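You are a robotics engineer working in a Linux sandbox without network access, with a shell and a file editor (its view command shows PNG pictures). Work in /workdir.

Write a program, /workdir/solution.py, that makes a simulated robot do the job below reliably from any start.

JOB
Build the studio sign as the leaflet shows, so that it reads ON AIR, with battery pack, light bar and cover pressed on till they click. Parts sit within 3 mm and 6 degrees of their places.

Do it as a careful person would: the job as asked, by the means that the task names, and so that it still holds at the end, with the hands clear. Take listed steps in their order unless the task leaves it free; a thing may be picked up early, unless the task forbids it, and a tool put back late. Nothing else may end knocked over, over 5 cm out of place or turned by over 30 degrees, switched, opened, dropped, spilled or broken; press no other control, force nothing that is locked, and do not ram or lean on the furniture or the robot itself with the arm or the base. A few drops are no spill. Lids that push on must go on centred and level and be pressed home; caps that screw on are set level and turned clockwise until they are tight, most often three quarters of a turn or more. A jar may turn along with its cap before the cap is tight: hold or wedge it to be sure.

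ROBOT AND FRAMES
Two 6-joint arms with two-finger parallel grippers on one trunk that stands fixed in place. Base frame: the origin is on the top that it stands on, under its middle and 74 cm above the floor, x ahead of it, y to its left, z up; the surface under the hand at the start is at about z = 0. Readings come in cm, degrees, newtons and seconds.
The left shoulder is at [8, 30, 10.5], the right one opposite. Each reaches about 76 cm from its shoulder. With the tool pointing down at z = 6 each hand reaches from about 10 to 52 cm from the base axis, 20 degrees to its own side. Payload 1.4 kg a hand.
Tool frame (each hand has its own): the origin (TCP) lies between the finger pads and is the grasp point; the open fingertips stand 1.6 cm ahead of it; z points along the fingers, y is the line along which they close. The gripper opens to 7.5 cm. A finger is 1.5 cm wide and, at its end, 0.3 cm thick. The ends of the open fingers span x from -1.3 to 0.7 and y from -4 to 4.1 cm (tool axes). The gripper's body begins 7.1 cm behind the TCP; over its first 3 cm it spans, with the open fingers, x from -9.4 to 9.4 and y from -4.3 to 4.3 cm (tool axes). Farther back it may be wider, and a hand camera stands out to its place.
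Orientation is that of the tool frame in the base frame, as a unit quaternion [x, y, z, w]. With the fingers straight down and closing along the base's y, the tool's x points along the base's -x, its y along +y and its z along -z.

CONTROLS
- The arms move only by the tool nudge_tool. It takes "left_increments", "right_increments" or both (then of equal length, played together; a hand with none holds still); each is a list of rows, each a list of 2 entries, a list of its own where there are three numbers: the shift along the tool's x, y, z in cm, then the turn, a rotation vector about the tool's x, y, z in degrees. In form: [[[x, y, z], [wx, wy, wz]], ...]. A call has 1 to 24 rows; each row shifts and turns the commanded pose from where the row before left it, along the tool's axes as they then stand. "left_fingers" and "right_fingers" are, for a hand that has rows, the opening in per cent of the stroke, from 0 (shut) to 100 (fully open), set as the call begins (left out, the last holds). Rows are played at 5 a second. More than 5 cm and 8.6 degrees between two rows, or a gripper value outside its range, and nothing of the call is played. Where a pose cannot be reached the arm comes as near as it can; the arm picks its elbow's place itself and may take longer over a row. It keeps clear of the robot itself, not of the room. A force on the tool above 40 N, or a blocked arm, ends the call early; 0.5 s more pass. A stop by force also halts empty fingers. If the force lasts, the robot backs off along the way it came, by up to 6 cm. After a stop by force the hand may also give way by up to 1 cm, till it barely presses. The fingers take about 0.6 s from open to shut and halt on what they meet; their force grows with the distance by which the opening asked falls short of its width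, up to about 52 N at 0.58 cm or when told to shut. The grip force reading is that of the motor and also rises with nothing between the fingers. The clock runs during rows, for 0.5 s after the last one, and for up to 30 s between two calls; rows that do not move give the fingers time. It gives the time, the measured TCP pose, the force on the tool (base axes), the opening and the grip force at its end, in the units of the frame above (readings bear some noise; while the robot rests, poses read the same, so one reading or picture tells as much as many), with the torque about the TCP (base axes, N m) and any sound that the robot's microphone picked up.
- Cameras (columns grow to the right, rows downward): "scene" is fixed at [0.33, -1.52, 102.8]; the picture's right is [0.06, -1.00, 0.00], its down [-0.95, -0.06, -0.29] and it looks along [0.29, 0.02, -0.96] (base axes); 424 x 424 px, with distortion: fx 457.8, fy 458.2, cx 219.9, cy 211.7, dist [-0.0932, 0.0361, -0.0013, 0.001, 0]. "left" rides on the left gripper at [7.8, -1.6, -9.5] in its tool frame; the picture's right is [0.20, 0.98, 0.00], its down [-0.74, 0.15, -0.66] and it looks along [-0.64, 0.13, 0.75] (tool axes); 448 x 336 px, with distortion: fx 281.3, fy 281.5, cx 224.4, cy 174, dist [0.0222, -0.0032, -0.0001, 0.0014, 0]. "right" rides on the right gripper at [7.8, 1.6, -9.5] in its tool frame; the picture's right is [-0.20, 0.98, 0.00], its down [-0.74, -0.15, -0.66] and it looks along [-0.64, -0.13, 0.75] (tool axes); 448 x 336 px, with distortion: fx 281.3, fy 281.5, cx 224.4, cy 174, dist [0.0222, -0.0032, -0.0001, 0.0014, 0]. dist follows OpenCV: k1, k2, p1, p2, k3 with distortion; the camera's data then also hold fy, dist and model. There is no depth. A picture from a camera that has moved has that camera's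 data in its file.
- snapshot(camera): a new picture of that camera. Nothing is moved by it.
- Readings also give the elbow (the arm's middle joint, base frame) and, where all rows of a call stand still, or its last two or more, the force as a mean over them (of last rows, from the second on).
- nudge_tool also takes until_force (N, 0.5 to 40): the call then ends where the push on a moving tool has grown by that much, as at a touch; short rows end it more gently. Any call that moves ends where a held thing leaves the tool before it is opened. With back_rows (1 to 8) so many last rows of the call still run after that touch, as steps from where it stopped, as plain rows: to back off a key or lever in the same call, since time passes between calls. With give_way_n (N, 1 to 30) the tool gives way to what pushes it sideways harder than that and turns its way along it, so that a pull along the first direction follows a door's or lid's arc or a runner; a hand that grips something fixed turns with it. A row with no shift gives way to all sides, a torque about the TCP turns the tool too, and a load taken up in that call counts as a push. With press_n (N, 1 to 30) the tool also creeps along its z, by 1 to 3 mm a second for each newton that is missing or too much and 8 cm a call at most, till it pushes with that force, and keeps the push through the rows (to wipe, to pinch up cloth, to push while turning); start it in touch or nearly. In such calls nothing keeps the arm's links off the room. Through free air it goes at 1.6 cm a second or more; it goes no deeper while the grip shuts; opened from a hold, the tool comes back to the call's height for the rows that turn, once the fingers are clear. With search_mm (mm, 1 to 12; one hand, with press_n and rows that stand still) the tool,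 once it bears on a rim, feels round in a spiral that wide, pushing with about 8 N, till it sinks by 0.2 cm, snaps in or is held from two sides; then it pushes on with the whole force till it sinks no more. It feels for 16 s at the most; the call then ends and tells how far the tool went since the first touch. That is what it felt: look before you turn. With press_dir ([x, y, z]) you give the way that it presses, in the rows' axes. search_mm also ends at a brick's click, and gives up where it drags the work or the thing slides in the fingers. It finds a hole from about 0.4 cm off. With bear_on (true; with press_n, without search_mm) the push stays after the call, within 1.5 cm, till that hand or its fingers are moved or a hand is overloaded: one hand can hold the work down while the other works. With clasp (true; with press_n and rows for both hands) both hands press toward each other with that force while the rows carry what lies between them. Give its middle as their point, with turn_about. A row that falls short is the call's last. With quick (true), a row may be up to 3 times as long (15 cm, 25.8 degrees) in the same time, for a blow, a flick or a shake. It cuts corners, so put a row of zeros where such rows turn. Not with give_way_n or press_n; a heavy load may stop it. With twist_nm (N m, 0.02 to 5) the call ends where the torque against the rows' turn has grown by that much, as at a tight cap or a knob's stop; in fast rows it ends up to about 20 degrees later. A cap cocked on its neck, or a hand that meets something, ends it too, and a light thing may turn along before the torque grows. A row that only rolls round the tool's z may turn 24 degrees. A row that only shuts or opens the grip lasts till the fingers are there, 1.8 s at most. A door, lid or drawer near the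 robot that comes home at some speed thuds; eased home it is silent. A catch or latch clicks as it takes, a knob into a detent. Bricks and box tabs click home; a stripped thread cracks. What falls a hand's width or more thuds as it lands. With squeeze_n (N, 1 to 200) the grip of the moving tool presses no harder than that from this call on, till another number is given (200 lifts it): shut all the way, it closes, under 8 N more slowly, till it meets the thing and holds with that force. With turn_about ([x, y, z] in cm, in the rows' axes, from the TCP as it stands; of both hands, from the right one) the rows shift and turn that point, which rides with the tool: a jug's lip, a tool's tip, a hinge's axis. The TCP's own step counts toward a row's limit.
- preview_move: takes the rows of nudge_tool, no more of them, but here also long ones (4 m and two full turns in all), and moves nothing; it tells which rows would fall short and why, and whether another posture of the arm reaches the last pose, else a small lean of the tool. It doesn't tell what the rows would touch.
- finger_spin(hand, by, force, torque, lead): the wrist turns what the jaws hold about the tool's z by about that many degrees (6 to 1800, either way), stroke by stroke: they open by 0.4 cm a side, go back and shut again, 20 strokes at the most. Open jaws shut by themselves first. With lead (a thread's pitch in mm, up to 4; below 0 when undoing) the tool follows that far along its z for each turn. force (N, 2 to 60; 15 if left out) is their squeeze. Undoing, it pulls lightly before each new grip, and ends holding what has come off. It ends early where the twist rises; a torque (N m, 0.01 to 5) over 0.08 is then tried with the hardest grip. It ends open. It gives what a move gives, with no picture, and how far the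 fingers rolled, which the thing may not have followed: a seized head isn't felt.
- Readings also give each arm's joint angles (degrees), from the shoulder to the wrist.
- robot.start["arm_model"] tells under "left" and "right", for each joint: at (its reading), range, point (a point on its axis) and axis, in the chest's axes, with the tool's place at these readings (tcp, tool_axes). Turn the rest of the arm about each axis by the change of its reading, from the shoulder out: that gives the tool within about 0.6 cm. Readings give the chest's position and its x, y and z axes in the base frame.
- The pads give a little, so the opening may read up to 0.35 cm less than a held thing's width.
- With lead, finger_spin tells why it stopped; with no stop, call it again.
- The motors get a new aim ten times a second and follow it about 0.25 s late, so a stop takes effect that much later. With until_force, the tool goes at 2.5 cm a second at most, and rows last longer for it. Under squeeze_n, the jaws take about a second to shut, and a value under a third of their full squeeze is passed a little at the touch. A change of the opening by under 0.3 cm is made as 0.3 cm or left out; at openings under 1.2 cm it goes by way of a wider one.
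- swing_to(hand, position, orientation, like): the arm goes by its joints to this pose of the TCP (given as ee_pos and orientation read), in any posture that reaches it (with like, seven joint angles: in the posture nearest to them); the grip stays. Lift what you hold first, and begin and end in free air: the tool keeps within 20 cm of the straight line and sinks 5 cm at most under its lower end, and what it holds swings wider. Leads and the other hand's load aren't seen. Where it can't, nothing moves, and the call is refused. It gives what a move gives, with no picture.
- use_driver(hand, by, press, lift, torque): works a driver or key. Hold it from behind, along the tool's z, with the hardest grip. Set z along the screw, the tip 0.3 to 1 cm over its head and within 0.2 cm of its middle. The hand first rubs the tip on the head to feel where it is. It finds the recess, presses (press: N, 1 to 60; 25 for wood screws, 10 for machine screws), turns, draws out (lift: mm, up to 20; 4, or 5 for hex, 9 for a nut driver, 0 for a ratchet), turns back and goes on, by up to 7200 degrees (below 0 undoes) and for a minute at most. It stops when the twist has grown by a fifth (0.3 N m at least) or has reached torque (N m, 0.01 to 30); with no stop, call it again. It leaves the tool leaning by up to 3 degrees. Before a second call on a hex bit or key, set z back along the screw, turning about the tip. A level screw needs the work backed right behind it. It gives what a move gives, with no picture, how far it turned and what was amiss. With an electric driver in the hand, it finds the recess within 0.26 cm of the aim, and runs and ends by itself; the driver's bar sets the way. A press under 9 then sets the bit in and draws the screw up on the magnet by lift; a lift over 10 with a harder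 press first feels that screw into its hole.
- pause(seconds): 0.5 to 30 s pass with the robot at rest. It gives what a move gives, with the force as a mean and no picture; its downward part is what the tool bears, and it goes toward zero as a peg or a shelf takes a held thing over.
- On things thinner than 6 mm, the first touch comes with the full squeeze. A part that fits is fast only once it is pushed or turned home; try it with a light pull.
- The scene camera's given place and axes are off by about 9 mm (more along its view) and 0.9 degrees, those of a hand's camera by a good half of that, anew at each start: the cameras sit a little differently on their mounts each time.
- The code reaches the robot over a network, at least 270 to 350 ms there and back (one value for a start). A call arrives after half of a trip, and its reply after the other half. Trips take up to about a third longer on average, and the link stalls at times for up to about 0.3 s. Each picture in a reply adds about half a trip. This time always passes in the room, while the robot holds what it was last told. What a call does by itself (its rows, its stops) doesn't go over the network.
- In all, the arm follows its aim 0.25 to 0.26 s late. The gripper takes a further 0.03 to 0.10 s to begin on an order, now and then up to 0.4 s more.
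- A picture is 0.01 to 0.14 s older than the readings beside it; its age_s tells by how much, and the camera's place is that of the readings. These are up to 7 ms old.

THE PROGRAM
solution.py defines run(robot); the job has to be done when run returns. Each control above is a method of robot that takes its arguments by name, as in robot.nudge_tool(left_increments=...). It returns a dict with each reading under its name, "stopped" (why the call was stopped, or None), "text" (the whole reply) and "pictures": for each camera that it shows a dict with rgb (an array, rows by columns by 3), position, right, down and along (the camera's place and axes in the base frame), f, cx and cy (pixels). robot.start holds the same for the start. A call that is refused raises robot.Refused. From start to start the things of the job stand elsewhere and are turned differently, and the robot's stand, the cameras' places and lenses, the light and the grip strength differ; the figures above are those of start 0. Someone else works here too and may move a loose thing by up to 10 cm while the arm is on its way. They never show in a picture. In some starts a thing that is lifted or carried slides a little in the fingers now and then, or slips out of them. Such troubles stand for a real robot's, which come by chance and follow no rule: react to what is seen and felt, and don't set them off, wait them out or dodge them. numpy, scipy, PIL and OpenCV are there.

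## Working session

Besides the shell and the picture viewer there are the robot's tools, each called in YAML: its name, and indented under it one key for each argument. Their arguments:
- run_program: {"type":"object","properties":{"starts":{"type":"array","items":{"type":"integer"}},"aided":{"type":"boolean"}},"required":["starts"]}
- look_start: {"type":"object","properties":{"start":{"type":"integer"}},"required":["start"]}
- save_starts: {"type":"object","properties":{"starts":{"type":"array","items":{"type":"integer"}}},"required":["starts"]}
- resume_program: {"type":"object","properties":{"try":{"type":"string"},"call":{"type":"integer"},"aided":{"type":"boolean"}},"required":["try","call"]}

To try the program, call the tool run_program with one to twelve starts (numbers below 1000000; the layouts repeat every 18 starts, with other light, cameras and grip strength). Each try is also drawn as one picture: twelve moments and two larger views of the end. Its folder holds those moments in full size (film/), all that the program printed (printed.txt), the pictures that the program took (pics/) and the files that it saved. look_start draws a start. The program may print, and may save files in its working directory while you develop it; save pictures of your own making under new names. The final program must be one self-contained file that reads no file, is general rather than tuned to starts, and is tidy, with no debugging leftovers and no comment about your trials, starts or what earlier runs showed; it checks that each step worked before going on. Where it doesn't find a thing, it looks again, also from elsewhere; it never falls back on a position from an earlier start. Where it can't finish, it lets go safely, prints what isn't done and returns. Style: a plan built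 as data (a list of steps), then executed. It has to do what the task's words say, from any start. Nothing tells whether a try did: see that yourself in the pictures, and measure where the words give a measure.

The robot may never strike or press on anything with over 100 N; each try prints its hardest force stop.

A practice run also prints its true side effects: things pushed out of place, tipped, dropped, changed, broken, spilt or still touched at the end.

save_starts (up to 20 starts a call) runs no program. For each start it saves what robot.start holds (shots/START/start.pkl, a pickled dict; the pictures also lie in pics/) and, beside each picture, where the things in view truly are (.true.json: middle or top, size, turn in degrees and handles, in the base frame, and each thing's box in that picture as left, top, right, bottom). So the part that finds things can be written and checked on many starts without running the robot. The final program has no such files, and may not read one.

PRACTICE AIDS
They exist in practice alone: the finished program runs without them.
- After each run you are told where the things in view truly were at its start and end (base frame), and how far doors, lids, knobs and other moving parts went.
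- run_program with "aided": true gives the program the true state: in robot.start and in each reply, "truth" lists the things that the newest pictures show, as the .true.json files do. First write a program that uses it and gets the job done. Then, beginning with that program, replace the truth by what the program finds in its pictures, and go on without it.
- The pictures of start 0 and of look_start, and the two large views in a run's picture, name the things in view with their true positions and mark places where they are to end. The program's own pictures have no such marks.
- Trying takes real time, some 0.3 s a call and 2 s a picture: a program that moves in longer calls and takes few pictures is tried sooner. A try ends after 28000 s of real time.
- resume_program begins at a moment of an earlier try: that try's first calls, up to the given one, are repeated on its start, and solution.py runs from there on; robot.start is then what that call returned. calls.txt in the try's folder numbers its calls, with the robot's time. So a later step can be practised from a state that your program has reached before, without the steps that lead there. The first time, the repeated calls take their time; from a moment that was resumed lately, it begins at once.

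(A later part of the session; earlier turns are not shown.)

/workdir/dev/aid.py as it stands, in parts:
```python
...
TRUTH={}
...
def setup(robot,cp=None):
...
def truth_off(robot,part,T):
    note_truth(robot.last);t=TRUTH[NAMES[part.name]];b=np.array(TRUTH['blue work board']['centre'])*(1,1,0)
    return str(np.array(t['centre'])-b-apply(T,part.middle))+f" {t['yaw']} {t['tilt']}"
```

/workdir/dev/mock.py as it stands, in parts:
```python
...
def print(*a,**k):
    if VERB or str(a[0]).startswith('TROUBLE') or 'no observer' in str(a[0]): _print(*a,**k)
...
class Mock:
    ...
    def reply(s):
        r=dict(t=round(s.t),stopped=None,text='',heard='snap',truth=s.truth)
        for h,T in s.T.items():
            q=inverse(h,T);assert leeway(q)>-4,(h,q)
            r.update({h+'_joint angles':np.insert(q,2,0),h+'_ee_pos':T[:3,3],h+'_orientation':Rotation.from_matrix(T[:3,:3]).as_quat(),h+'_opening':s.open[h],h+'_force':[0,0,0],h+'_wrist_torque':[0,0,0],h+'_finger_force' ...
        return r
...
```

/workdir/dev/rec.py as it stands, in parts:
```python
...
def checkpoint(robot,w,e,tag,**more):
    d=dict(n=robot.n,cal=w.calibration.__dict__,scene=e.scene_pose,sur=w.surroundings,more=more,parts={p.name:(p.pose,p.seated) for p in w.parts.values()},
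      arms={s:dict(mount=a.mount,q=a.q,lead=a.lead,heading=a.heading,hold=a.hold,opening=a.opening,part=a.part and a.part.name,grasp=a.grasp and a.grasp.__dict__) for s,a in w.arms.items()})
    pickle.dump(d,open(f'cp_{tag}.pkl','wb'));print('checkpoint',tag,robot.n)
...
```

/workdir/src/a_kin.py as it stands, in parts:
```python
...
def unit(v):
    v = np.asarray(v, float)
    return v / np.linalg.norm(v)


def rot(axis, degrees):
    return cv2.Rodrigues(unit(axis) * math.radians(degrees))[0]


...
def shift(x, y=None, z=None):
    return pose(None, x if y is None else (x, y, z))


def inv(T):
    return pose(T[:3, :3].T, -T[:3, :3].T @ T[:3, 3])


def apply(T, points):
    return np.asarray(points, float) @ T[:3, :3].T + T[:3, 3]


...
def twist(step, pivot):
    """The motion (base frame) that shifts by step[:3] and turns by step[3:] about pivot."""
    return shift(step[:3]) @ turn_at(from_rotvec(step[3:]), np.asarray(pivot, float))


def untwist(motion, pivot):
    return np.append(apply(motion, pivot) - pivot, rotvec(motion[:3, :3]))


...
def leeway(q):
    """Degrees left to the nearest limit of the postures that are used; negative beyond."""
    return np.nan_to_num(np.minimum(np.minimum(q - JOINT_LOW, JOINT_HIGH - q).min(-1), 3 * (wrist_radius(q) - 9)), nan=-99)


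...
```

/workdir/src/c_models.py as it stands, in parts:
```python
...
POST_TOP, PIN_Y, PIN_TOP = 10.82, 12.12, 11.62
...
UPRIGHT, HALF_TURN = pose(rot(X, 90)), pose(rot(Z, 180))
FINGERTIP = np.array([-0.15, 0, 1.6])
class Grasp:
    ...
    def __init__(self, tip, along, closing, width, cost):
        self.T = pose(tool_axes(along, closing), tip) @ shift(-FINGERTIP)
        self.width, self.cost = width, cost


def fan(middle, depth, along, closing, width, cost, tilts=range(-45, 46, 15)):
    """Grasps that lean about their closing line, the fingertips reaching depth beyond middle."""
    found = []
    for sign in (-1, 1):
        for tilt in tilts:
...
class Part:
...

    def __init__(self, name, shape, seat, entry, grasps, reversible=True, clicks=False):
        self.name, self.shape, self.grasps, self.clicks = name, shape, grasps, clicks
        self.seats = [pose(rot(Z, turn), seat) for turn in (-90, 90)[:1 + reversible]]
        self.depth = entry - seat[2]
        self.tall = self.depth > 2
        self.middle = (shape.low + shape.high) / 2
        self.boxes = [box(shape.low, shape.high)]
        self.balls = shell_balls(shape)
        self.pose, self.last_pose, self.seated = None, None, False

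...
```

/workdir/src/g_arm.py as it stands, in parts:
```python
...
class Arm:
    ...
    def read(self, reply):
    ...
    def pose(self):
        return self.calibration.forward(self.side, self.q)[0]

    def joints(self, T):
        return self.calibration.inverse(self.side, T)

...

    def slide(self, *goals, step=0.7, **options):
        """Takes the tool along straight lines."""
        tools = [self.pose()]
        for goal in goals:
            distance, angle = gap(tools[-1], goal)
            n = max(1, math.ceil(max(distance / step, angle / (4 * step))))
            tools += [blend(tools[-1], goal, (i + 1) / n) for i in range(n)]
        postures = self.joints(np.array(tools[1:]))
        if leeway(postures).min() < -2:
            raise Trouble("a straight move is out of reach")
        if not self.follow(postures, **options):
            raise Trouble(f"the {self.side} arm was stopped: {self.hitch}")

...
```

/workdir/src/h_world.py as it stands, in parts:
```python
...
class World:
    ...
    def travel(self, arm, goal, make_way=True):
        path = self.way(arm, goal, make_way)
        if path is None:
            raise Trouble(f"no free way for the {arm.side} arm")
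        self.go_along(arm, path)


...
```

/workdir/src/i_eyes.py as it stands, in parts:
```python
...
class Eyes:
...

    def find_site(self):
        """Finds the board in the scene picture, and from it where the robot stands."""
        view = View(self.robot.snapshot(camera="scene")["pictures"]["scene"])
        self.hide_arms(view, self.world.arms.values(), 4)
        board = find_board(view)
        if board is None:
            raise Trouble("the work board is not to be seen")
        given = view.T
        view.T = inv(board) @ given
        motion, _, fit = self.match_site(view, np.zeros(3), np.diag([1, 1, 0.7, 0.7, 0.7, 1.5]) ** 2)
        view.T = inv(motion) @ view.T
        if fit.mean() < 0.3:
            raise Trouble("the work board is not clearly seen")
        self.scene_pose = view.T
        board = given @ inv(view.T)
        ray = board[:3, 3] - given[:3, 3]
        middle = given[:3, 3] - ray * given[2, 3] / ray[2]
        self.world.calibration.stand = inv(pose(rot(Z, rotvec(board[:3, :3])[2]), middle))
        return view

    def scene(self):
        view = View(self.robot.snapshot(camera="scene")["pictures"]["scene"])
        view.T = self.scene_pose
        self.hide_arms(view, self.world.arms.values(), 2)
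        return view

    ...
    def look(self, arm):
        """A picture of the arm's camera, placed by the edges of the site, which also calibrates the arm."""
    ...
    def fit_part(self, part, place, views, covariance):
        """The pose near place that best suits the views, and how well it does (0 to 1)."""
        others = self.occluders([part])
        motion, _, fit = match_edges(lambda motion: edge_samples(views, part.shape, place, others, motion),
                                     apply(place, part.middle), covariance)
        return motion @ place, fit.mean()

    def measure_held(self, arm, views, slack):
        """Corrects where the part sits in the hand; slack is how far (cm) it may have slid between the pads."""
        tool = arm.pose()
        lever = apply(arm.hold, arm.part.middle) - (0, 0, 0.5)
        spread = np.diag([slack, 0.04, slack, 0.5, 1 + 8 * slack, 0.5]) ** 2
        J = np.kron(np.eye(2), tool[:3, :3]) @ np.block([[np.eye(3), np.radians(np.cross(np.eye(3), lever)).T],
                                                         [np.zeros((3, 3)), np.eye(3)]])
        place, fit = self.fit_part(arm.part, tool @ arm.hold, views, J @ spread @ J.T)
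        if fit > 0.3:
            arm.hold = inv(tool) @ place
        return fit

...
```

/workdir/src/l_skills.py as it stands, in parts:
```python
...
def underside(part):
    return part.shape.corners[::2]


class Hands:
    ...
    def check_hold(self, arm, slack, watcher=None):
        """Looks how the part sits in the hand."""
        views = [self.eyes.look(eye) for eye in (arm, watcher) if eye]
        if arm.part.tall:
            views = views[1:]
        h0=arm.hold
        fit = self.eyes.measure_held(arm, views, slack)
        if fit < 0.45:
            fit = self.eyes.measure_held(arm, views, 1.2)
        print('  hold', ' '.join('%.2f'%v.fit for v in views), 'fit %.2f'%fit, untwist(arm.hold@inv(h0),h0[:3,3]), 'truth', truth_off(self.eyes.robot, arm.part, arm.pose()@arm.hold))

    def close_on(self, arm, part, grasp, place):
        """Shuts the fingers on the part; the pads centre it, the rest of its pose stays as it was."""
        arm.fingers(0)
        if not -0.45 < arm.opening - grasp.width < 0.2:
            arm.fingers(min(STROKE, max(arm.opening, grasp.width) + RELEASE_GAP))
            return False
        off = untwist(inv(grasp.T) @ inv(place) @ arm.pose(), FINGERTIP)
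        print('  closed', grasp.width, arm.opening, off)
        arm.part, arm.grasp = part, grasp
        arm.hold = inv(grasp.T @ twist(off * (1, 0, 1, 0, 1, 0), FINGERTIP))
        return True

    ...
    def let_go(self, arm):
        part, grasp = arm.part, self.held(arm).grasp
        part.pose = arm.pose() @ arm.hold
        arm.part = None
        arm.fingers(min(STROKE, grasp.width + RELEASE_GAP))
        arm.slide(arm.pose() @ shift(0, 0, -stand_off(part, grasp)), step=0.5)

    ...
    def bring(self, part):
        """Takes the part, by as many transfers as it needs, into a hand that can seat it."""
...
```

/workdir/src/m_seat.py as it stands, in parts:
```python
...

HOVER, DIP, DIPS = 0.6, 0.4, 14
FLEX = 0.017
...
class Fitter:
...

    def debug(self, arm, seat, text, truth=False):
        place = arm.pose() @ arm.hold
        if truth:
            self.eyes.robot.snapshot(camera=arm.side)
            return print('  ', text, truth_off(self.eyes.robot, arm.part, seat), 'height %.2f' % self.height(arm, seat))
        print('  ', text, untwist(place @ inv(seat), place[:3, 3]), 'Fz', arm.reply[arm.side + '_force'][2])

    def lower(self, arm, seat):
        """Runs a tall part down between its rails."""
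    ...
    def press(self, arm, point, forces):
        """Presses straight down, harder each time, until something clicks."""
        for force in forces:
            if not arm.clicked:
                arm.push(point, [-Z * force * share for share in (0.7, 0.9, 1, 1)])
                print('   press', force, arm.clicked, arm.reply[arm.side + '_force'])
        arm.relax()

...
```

View /workdir/v/m.png

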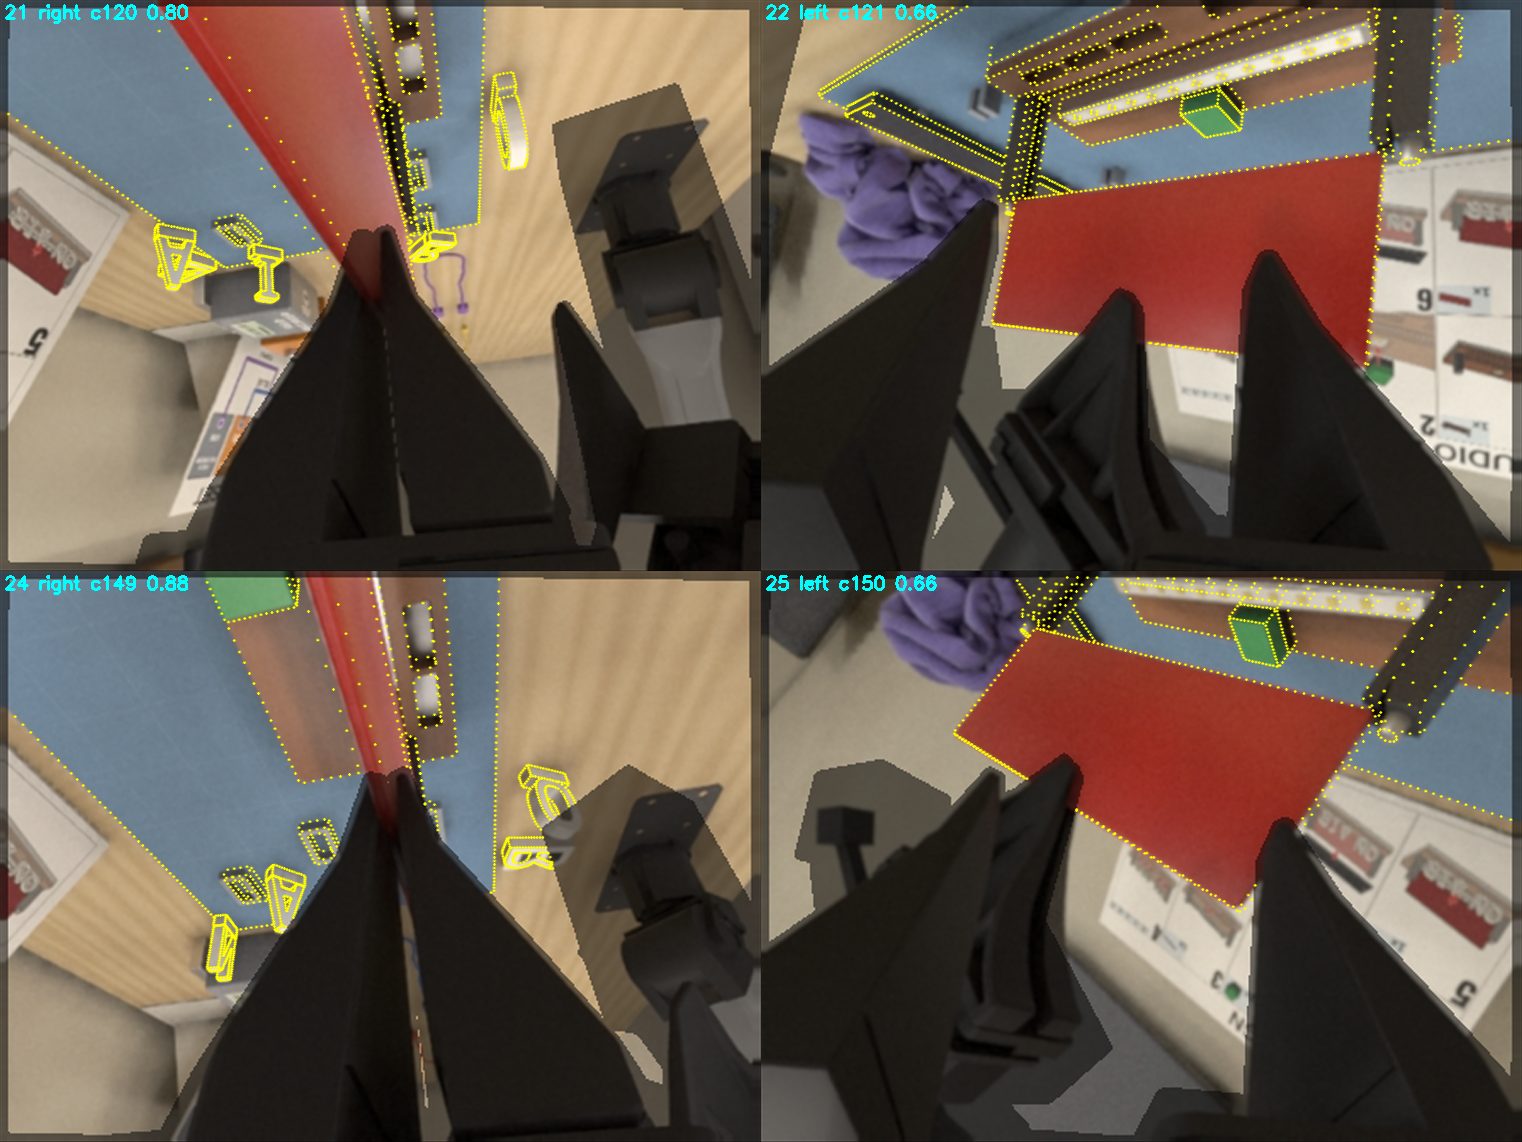

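```bash
cd /workdir && python3 - <<'EOF'
p='src/g_arm.py';s=open(p).read()
s=s.replace('''    def slide(self, *goals, step=0.7, **options):
        """Takes the tool along straight lines."""
        tools = [self.pose()]
''','''    def slide(self, *goals, step=0.7, start=None, **options):
        """Takes the tool along straight lines."""
        tools = [self.pose() if start is None else start]
''')
open(p,'w').write(s)

p='src/c_models.py';s=open(p).read()
s=s.replace('''    def __init__(self, name, shape, seat, entry, grasps, reversible=True, clicks=False):
        self.name, self.shape, self.grasps, self.clicks = name, shape, grasps, clicks
''','''    def __init__(self, name, shape, seat, entry, grasps, reversible=True, clicks=False):
        self.name, self.shape, self.grasps, self.clicks = name, shape, grasps, clicks
        self.long, self.on_pins = shape.high[0] > 5, entry == PIN_TOP
''')
open(p,'w').write(s)

p='src/i_eyes.py';s=open(p).read()
s=s.replace('''        tool = arm.pose()
        lever = apply(arm.hold, arm.part.middle) - (0, 0, 0.5)
''','''        tool, hold = arm.pose(), arm.grasp.between_pads(arm.hold)
        lever = apply(hold, arm.part.middle) - (0, 0, 0.5)
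''').replace("self.fit_part(arm.part, tool @ arm.hold, views, J @ spread @ J.T)","self.fit_part(arm.part, tool @ hold, views, J @ spread @ J.T)")
open(p,'w').write(s)

p='src/c_models.py';s=open(p).read()
s=s.replace('''        self.width, self.cost = width, cost

''','''        self.width, self.cost = width, cost

    def between_pads(self, hold):
        """The nearest pose of the part in the tool frame that the shut pads allow."""
        return inv(self.T @ twist(untwist(inv(hold @ self.T), FINGERTIP) * (1, 0, 1, 0, 1, 0), FINGERTIP))

''')
open(p,'w').write(s)

p='src/l_skills.py';s=open(p).read()
s=s.replace('''        arm.hold = inv(grasp.T @ twist(off * (1, 0, 1, 0, 1, 0), FINGERTIP))
''','''        arm.hold = grasp.between_pads(inv(arm.pose()) @ place)
''')
s=s.replace('''        if arm.part.tall:
            views = views[1:]
''','''        if arm.part.tall and not watcher:
            views.append(self.eyes.scene())
''').replace("'%.2f'%v.fit for v in views","'%.2f'%getattr(v,'fit',0) for v in views")
open(p,'w').write(s)

p='src/m_seat.py';s=open(p).read()
a=s.index('HOVER, DIP');b=s.index('    def debug(')
s=s[:a]+'''HOVER, SINK, ENTERED = 0.6, 0.7, 0.3
FLEX = 0.017
PRESSES = (15, 21, 27)
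REACHES = (0.25, 0.3, 0.35, 0.4, 0.45, 0.5, 0.55, 0.6)
ZIGZAG = [reach * (-1) ** k * Y for k, reach in enumerate(REACHES)]
STAR = [reach * rot(Z, 153 * k) @ Y for k, reach in enumerate(np.repeat(REACHES[:6], 2))]


class Opening:
    """The opening for a held part. Both ends of the part's underside are given as offsets from its rim, the first end first."""

    def __init__(self, arm, seat, end):
        self.arm, self.half = arm, arm.part.shape.high[0]
        self.turn = np.eye(4) if end > 0 else HALF_TURN
        self.rim = shift(0, 0, arm.part.depth) @ seat @ self.turn
        self.marks = np.array([(self.half, 0, 0), (-self.half, 0, 0)])

    def ends(self):
        return apply(inv(self.rim) @ self.arm.pose() @ self.arm.hold @ self.turn, self.marks) - self.marks

    def tool(self, ends):
        first, second = self.marks + ends
        along = unit(first - second)
        across = unit(np.cross(Z, along))
        place = pose(np.column_stack([along, across, np.cross(along, across)]), (first + second) / 2)
        return self.rim @ place @ self.turn @ inv(self.arm.hold)


class Fitter:
    """Brings a held part into its opening and presses it home."""

    def __init__(self, world, eyes, hands):
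        self.world, self.eyes, self.hands = world, eyes, hands

    def height(self, arm, seat):
        """How far the highest corner of the held part's underside is above its seat."""
        return apply(arm.pose() @ arm.hold, underside(arm.part))[:, 2].max() - seat[2, 3]

    def rub(self, opening, aim, bearing, strokes):
        """Bears lightly on the rim with one end or both, and rubs about until they sink in; tells whether they did."""
        windup = 0.3
        for stroke in [*strokes, None]:
            ends = opening.ends()
            here = (ends - aim)[bearing].mean(0) * (1, 1, 0)
            print('     rub', bearing, ends.ravel(), 'w %.2f' % windup, opening.arm.reply[opening.arm.side + '_force'])
            if abs(here[1]) > 0.8 or stroke is None or ends[bearing, 2].mean() < -ENTERED:
                return abs(here[1]) < 0.55 and ends[bearing, 2].mean() < -ENTERED
            way = unit((stroke - here) * ((0, 1, 0) if strokes is ZIGZAG else 1) + 0.01 * stroke)
            start, goal = aim.copy(), aim.copy()
            start[bearing] += (here @ way) * way if strokes is ZIGZAG else here
            goal[bearing] += stroke + windup * way
            opening.arm.slide(opening.tool(goal), start=opening.tool(start), step=0.2, touching=True)
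            reached = (opening.ends() - aim)[bearing].mean(0)
            windup = np.clip(windup + 0.6 * (stroke - reached) @ way, 0, 1.5)

    def enter(self, arm, seat, watcher):
        """Brings the part a little way into its opening: a short part at once, a long one end by end."""
        part = arm.part
        in_slot = part.long and not part.on_pins
        first = np.array([(-0.35 * in_slot, 0, -SINK), (-0.35 * in_slot, 0, 0.9 if part.long else -SINK)])
        opening = max((Opening(arm, seat, end) for end in (1, -1)),
                      key=lambda o: min(6, leeway(arm.joints(o.tool(first)))) - np.linalg.norm(apply(o.rim, o.marks[0]) - o.tool(first)[:3, 3]) / 10)
        hover = first + (SINK + HOVER) * Z
        arm.slide(opening.tool(hover + 0.5 * Z), opening.tool(hover), step=0.5)
        self.hands.check_hold(arm, 0.15, watcher)
        self.disturb(arm)
        arm.slide(opening.tool(hover), opening.tool(first), step=0.3, touching=True)
        if not self.rub(opening, first, [0] if part.long else [0, 1], ZIGZAG if in_slot else STAR):
            return False
        if part.long:
            found = opening.ends()[0] * (part.on_pins, 1, 0) + 0.45 * in_slot * X
            second = np.array([found - SINK * Z] * 2)
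            arm.slide(opening.tool(second + [0 * Z, (SINK + HOVER) * Z]), opening.tool(second), step=0.25, touching=True)
            return self.rub(opening, second, [1], ZIGZAG)
        return True

'''+s[b:]
open(p,'w').write(s)
EOF
cat > dev/e10.py <<'EOF'
def run(robot):
    robot,w,e,pl,h,more=setup(robot);f=Fitter(w,e,h);rng=np.random.default_rng(5)
    f.checkpoint=lambda arm,seat:None
    def disturb(arm):
        P=arm.pose()@arm.hold;d=rng.normal(size=6)*(.12,.12,0,0,0,.5)*f.noise;print('   imposed',d[[0,1,5]]);arm.hold=inv(arm.pose())@twist(d,P[:3,3])@P
    f.disturb=disturb
    for name in ['battery pack','light bar','red panel','cover']:
        part=w.parts[name];print('==',name)
        try:
            arm,seat=h.bring(part)
            w.travel(arm, arm.joints(shift(0, 0, part.depth + 2.5) @ seat @ inv(arm.hold)))
            watcher = h.watcher(arm, seat) if part.tall else None
            if part.tall:
                h0=arm.hold;h.check_hold(arm,.5,None);arm.hold=h0
            h.check_hold(arm, 0.5, watcher)
            checkpoint(robot,w,e,name.split()[-1],truth=TRUTH,seat=seat,side=arm.side,name=name)
            for k in range(8):
                f.noise=k<3;t=arm.reply['t']
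                ok=f.enter(arm,seat,watcher);f.debug(arm,seat,f'TRIAL {k} {ok} {arm.reply["t"]-t:.0f}s',True)
                if ok and k>=3: break
                arm.slide(shift(0,0,2.2)@arm.pose(),step=.4)
            else: return
            arm.clicked=False
            if part.tall: f.lower(arm,seat)
            f.press(arm, arm.hold[:3, 3], PRESSES if part.clicks else (5,))
            h.let_go(arm);part.pose=seat;f.eyes.look(arm);print('  result',arm.clicked,truth_off(robot,part,seat))
        except Trouble as x: print('TROUBLE',x);return
EOF
python3 dev/mk.py aid,e10 && sed -i 's/^def find_site/Eyes.scene=lambda s:V0()\ndef find_site/' dev/mock.py && python3 dev/mock.py 3 2>&1 | tail
```

```text
start 3 t 337 calls 129 pics 56 cpu 5
```

run_program:
  starts: [1,3,6,12]
  aided: true

```text
start 1: the program ran to its end; ended at 514 s after 263 calls; force stops 0; side effects: none; picture: runs/019_start1/film.png
truly, at the start (base frame, cm): o-shaped letter middle [19.6, 11.8, 2.9], turned 88.0 degrees; n-shaped letter middle [53.6, 29.2, 0.6], turned 114.0 degrees; a-shaped letter middle [49.7, 20.8, 3.5], turned 132.0 degrees; i-shaped letter middle [43.8, 28.1, 3.5], turned 130.0 degrees; r-shaped letter middle [26.6, 35.2, 0.6], turned 146.0 degrees; red panel middle [35.5, -22.3, 4.9], turned 0.0 degrees; light bar middle [39.5, 0.0, 1.7], turned -90.0 degrees; battery pack middle [45.1, 2.6, 2.0], turned 155.0 degrees; sign cover middle [35.5, -33.5, 1.9], turned 0.0 degrees; field recorder middle [48.0, 38.5, 3.1], turned -90.0 degrees; blue lead middle [33.4, 49.5, 0.3]; purple t-shirt middle [36.3, -51.2, 4.4], its own corners (two of the hem, then the upper outer ends) [[35.5, -41.8, 0.3], [38.1, -52.2, 0.2], [23.4, -43.1, 1.2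], [42.2, -44.3, 0.1]], the middle of its top edge [33.1, -62.2, 0.5], 12% lying open; headphone amp middle [48.0, 51.5, 3.7], turned -90.0 degrees; purple lead middle [25.5, 49.5, 0.3]; blue work board middle [35.5, -4.0, 1.3], turned -90.0 degrees; sign plinth middle [29.1, -4.0, 6.1], turned -90.0 degrees
truly, at the end (base frame, cm): n-shaped letter middle [53.6, 29.2, 0.6], turned 114.0 degrees; a-shaped letter middle [49.7, 20.8, 3.5], turned 132.0 degrees; i-shaped letter middle [43.8, 28.1, 3.5], turned 130.0 degrees; r-shaped letter middle [26.6, 35.2, 0.6], turned 146.0 degrees; red panel middle [27.3, -4.0, 6.5], turned 90.0 degrees; light bar middle [28.8, -4.0, 3.3], turned -90.0 degrees; battery pack middle [32.2, -4.0, 3.6], turned 91.0 degrees; sign cover middle [35.3, -33.3, 1.9], turned 0.0 degrees; purple t-shirt middle [36.3, -51.2, 4.4], its own corners (two of the hem, then the upper outer ends) [[35.5, -41.8, 0.3], [38.1, -52.2, 0.2], [23.4, -43.1, 1.2], [42.2, -44.3, 0.1]], the middle of its top edge [33.1, -62.2, 0.5], 12% lying open; sign plinth middle [29.2, -4.0, 6.1], turned -90.0 degrees; blue work board middle [35.5, -4.0, 1.3], turned -90.0 degrees; studio sign leaflet middle [61.1, -4.2, 13.3], turned -90.0 degrees

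start 3: the program ran to its end; ended at 57 s after 29 calls; force stops 0; side effects: none; picture: runs/019_start3/film.png
truly, at the start (base frame, cm): o-shaped letter middle [17.4, 15.5, 2.9], turned 151.0 degrees; n-shaped letter middle [49.3, 29.2, 3.5], turned 85.0 degrees; a-shaped letter middle [40.1, 22.1, 3.5], turned 131.0 degrees; i-shaped letter middle [33.9, 35.2, 0.6], turned -154.0 degrees; r-shaped letter middle [17.3, 25.1, 0.6], turned 77.0 degrees; red panel middle [35.5, -22.3, 4.9], turned 0.0 degrees; light bar middle [46.5, 8.1, 1.3], turned -83.0 degrees; battery pack middle [43.7, -6.6, 2.0], turned -116.0 degrees; sign cover middle [35.5, -33.5, 1.9], turned 0.0 degrees; field recorder middle [48.0, 38.5, 3.1], turned -90.0 degrees; purple t-shirt middle [36.3, -51.2, 4.4], its own corners (two of the hem, then the upper outer ends) [[35.5, -41.8, 0.3], [38.1, -52.2, 0.2], [23.4, -43.1, 1.2], [42.2, -44.3, 0.1]], the middle of its top edge [33.1, -62.2, 0.5], 12% lying open; blue lead middle [33.4, 49.5, 0.3]; headphone amp middle [48.0, 51.5, 3.7], turned -90.0 degrees; purple lead middle [25.5, 49.5, 0.3]; blue work board middle [35.5, -4.0, 1.3], turned -90.0 degrees; sign plinth middle [29.1, -4.0, 6.1], turned -90.0 degrees
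truly, at the end (base frame, cm): o-shaped letter middle [17.4, 15.5, 2.9], turned 151.0 degrees; n-shaped letter middle [49.3, 29.2, 3.5], turned 85.0 degrees; a-shaped letter middle [40.1, 22.1, 3.5], turned 131.0 degrees; i-shaped letter middle [33.9, 35.2, 0.6], turned -154.0 degrees; r-shaped letter middle [17.3, 25.1, 0.6], turned 77.0 degrees; red panel middle [35.5, -22.3, 4.9], turned 0.0 degrees; light bar middle [46.5, 8.1, 1.3], turned -83.0 degrees; battery pack middle [39.5, -1.2, 2.0], turned -118.0 degrees; sign cover middle [35.5, -33.5, 1.9], turned 0.0 degrees; blue work board middle [35.5, -4.0, 1.3], turned -90.0 degrees; sign plinth middle [29.1, -4.0, 6.1], turned -90.0 degrees; studio sign leaflet middle [61.8, -6.7, 13.3], turned -91.0 degrees; purple lead middle [25.5, 49.5, 0.3]; blue lead middle [33.4, 49.5, 0.3]; headphone amp middle [48.0, 51.5, 3.7], turned -90.0 degrees; field recorder middle [48.0, 38.5, 3.1], turned -90.0 degrees

start 6: the program ran to its end; ended at 475 s after 267 calls; force stops 0; side effects: sign panel is still touched; picture: runs/019_start6/film.png
truly, at the start (base frame, cm): o-shaped letter middle [32.4, -6.3, 3.5], turned 153.0 degrees; n-shaped letter middle [41.0, 4.5, 3.5], turned -99.0 degrees; a-shaped letter middle [48.2, 3.0, 3.5], turned 33.0 degrees; i-shaped letter middle [35.5, 7.0, 3.5], turned -90.0 degrees; r-shaped letter middle [12.3, 5.6, 2.9], turned 94.0 degrees; red panel middle [35.5, -42.3, 4.9], turned 0.0 degrees; light bar middle [45.1, -16.9, 1.3], turned 110.0 degrees; battery pack middle [42.7, -36.9, 2.0], turned 78.0 degrees; sign cover middle [35.5, -53.5, 1.9], turned 0.0 degrees; headphone amp middle [48.0, 31.5, 3.7], turned -90.0 degrees; blue lead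 middle [33.4, 29.5, 0.3]; blue work board middle [35.5, -24.0, 1.3], turned -90.0 degrees; sign plinth middle [29.1, -24.0, 6.1], turned -90.0 degrees; field recorder middle [48.0, 18.5, 3.1], turned -90.0 degrees; purple lead middle [25.5, 29.5, 0.3]; blue plug middle [35.6, 44.5, 0.7], turned 0.0 degrees
truly, at the end (base frame, cm): n-shaped letter middle [41.0, 4.5, 3.5], turned -99.0 degrees; a-shaped letter middle [48.2, 3.0, 3.5], turned 33.0 degrees; r-shaped letter middle [12.3, 5.6, 2.9], turned 94.0 degrees; red panel middle [27.8, -24.4, 14.7], turned 93.0 degrees; light bar middle [28.8, -24.0, 3.3], turned -90.0 degrees; battery pack middle [32.1, -24.0, 3.6], turned -90.0 degrees; sign cover middle [35.5, -53.5, 1.9], turned 0.0 degrees; sign plinth middle [29.2, -24.0, 6.1], turned -90.0 degrees; blue work board middle [35.5, -24.0, 1.3], turned -90.0 degrees; studio sign leaflet middle [61.6, -28.5, 13.3], turned -90.0 degrees; purple t-shirt middle [36.3, -71.2, 4.4], its own corners (two of the hem, then the upper outer ends) [[35.5, -61.8, 0.3], [38.1, -72.2, 0.2], [23.4, -63.1, 1.2], [42.2, -64.3, 0.1]], the middle of its top edge [33.1, -82.2, 0.5], 12% lying open

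start 12: the program ran to its end; ended at 112 s after 50 calls; force stops 0; side effects: none; picture: runs/019_start12/film.png
truly, at the start (base frame, cm): o-shaped letter middle [24.5, 23.0, 3.5], turned 42.0 degrees; n-shaped letter middle [53.4, 33.4, 0.6], turned -76.0 degrees; a-shaped letter middle [44.3, 39.5, 3.5], turned 162.0 degrees; i-shaped letter middle [39.7, 28.5, 3.5], turned -40.0 degrees; r-shaped letter middle [13.7, 45.8, 2.9], turned 130.0 degrees; red panel middle [35.5, -12.3, 4.9], turned 0.0 degrees; light bar middle [44.8, 1.1, 1.3], turned 98.0 degrees; battery pack middle [36.9, -16.8, 2.0], turned -138.0 degrees; sign cover middle [35.5, -23.5, 1.9], turned 0.0 degrees; purple t-shirt middle [36.2, -41.2, 4.3], its own corners (two of the hem, then the upper outer ends) [[35.5, -31.8, 0.3], [38.1, -42.2, 0.2], [23.3, -33.2, 1.2], [42.2, -34.3, 0.1]], the middle of its top edge [33.1, -52.2, 0.5], 12% lying open; field recorder middle [48.0, 48.5, 3.1], turned -90.0 degrees; blue work board middle [35.5, 6.0, 1.3], turned -90.0 degrees; sign plinth middle [29.1, 6.0, 6.1], turned -90.0 degrees; studio sign leaflet middle [61.0, 6.0, 13.3], turned -90.0 degrees; blue lead middle [33.4, 59.5, 0.3]; headphone amp middle [48.0, 61.5, 3.7], turned -90.0 degrees
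truly, at the end (base frame, cm): o-shaped letter middle [24.5, 23.0, 3.5], turned 42.0 degrees; n-shaped letter middle [53.4, 33.4, 0.6], turned -76.0 degrees; a-shaped letter middle [44.3, 39.5, 3.5], turned 162.0 degrees; i-shaped letter middle [39.7, 28.5, 3.5], turned -40.0 degrees; r-shaped letter middle [13.7, 45.8, 2.9], turned 130.0 degrees; red panel middle [35.5, -12.3, 4.9], turned 0.0 degrees; light bar middle [44.8, 1.1, 1.3], turned 98.0 degrees; battery pack middle [13.9, -15.9, 1.4], turned 21.0 degrees; sign cover middle [35.5, -23.5, 1.9], turned 0.0 degrees; sign plinth middle [29.1, 6.0, 6.1], turned -90.0 degrees; blue work board middle [35.5, 6.0, 1.3], turned -90.0 degrees; purple t-shirt middle [36.2, -41.2, 4.3], its own corners (two of the hem, then the upper outer ends) [[35.5, -31.8, 0.3], [38.1, -42.2, 0.2], [23.3, -33.2, 1.2], [42.2, -34.3, 0.1]], the middle of its top edge [33.1, -52.2, 0.5], 12% lying open
```

```bash
cd /workdir && for s in 3 12; do echo "#### $s"; cut -c1-150 runs/019_start$s/log.txt | tail -12; done; for s in 1 6; do echo "#### $s"; grep -E "TRIAL|==|TROUBLE|result|!" runs/019_start$s/log.txt | cut -c1-130; done
```

```text
#### 3
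mount 0.9421129298376776
mount 0.8864766596637116
cal 0.80
cal 0.72
cal 0.80
cal 0.82
== battery pack
  pick fit 0.08 [-0.81  1.42 -0.06 -0.04 -0.05 -1.03]
TROUBLE the battery pack is not where it was
#### 12
cal 0.76
cal 0.83
cal 0.85
== battery pack
  pick fit 0.87 [-0.18 -0.55  0.05 -0.03  0.05 -0.32]
  closed 2.6 2.52 [-0.03  0.05  0.1  -0.07  0.36 -0.  ]
battery pack right set down 7.0 [ 0.  0. -1.] 68.4
  hold 0.93 fit 0.94 [ 0.19 -0.    0.3   0.   -0.24 -0.05] truth [ 0.01 -0.04  0.14] 20.0 0
  down [ 0.03 -0.09  0.01  0.04 -0.16 -0.12]
  locate: belief vs truth [-0.07 -0.09  0.01  0.04 -0.16 -0.12]
  pick fit 0.04 [-0.46 -0.35  0.01  0.   -0.01  0.77]
TROUBLE the battery pack is not where it was
#### 1
== battery pack
   TRIAL 0 False 24s [1.13 0.5  1.1 ] 91.0 3 height 1.24
   TRIAL 1 True 20s [0.13 0.   0.7 ] 92.0 3 height 0.76
   TRIAL 2 False 38s [0.13 0.1  0.7 ] 91.0 4 height 0.86
   TRIAL 3 False 37s [-0.08 -0.1   0.9 ] 90.0 4 height 1.15
   TRIAL 4 False 37s [0.13 0.1  0.7 ] 89.0 5 height 0.91
   TRIAL 5 True 7s [0.13 0.   0.8 ] 91.0 2 height 0.70
    ! 123  ['heard: snap']
  result True [0.13 0.   0.  ] 91.0 2
== light bar
   TRIAL 0 True 10s [0.02 0.1  0.4 ] -90.0 2 height 0.64
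   TRIAL 1 True 11s [0.02 0.1  0.3 ] -90.0 1 height 0.51
   TRIAL 2 True 11s [0.02 0.1  0.2 ] -90.0 1 height 0.68
   TRIAL 3 True 8s [0.02 0.1  0.3 ] -90.0 2 height 0.66
    ! 169  ['heard: snap']
  result True [ 0.02  0.   -0.  ] -90.0 0
== red panel
   TRIAL 0 False 43s [ 0.12 -0.3   8.15] 90.0 1 height 8.46
   TRIAL 1 True 25s [ 0.02 -0.2   8.05] 90.0 1 height 8.29
   TRIAL 2 True 9s [ 0.02 -0.2   7.85] 90.0 1 height 8.14
   TRIAL 3 True 13s [ 0.12 -0.2   7.95] 90.0 1 height 8.19
  result False [0.12 0.   0.05] 90.0 0
== cover
    ! 263 stopped in row 7 (right hand): the held thing left the tool; the commanded pose is now the measured one []
TROUBLE the cover slipped out of the right hand
#### 6
== battery pack
   TRIAL 0 True 25s [0.03 0.   0.8 ] -89.0 2 height 0.65
   TRIAL 1 True 4s [0.03 0.   0.8 ] -89.0 1 height 0.70
   TRIAL 2 True 6s [0.03 0.   0.8 ] -90.0 1 height 0.68
   TRIAL 3 True 5s [0.03 0.   0.7 ] -90.0 0 height 0.67
    ! 72  ['heard: snap']
  result True [0.03 0.   0.  ] -90.0 0
== light bar
   TRIAL 0 True 8s [0.02 0.   0.3 ] -90.0 1 height 0.38
   TRIAL 1 True 7s [ 0.02 -0.1   0.4 ] -90.0 1 height 0.62
   TRIAL 2 True 9s [0.02 0.   0.3 ] -90.0 1 height 0.43
   TRIAL 3 True 8s [0.02 0.   0.5 ] -90.0 2 height 0.67
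    ! 137  ['heard: snap']
  result True [ 0.02  0.   -0.  ] -90.0 0
== red panel
   TRIAL 0 False 15s [ 1.02 -0.3   7.85] 92.0 4 height 8.94
   TRIAL 1 False 24s [ 1.32 -0.1   7.75] 92.0 5 height 8.96
   TRIAL 2 False 17s [-0.58 -0.2   7.95] 87.0 3 height 8.88
   TRIAL 3 False 16s [ 1.22 -0.5   7.45] 92.0 3 height 8.60
   TRIAL 4 False 15s [ 1.12 -0.4   7.75] 93.0 4 height 8.87
   TRIAL 5 False 16s [ 1.02 -0.4   7.85] 92.0 3 height 8.92
   TRIAL 6 False 12s [ 0.72 -0.4   8.05] 92.0 3 height 9.03
   TRIAL 7 False 15s [ 0.62 -0.4   8.25] 93.0 2 height 9.18
TROUBLE a straight move is out of reach
```

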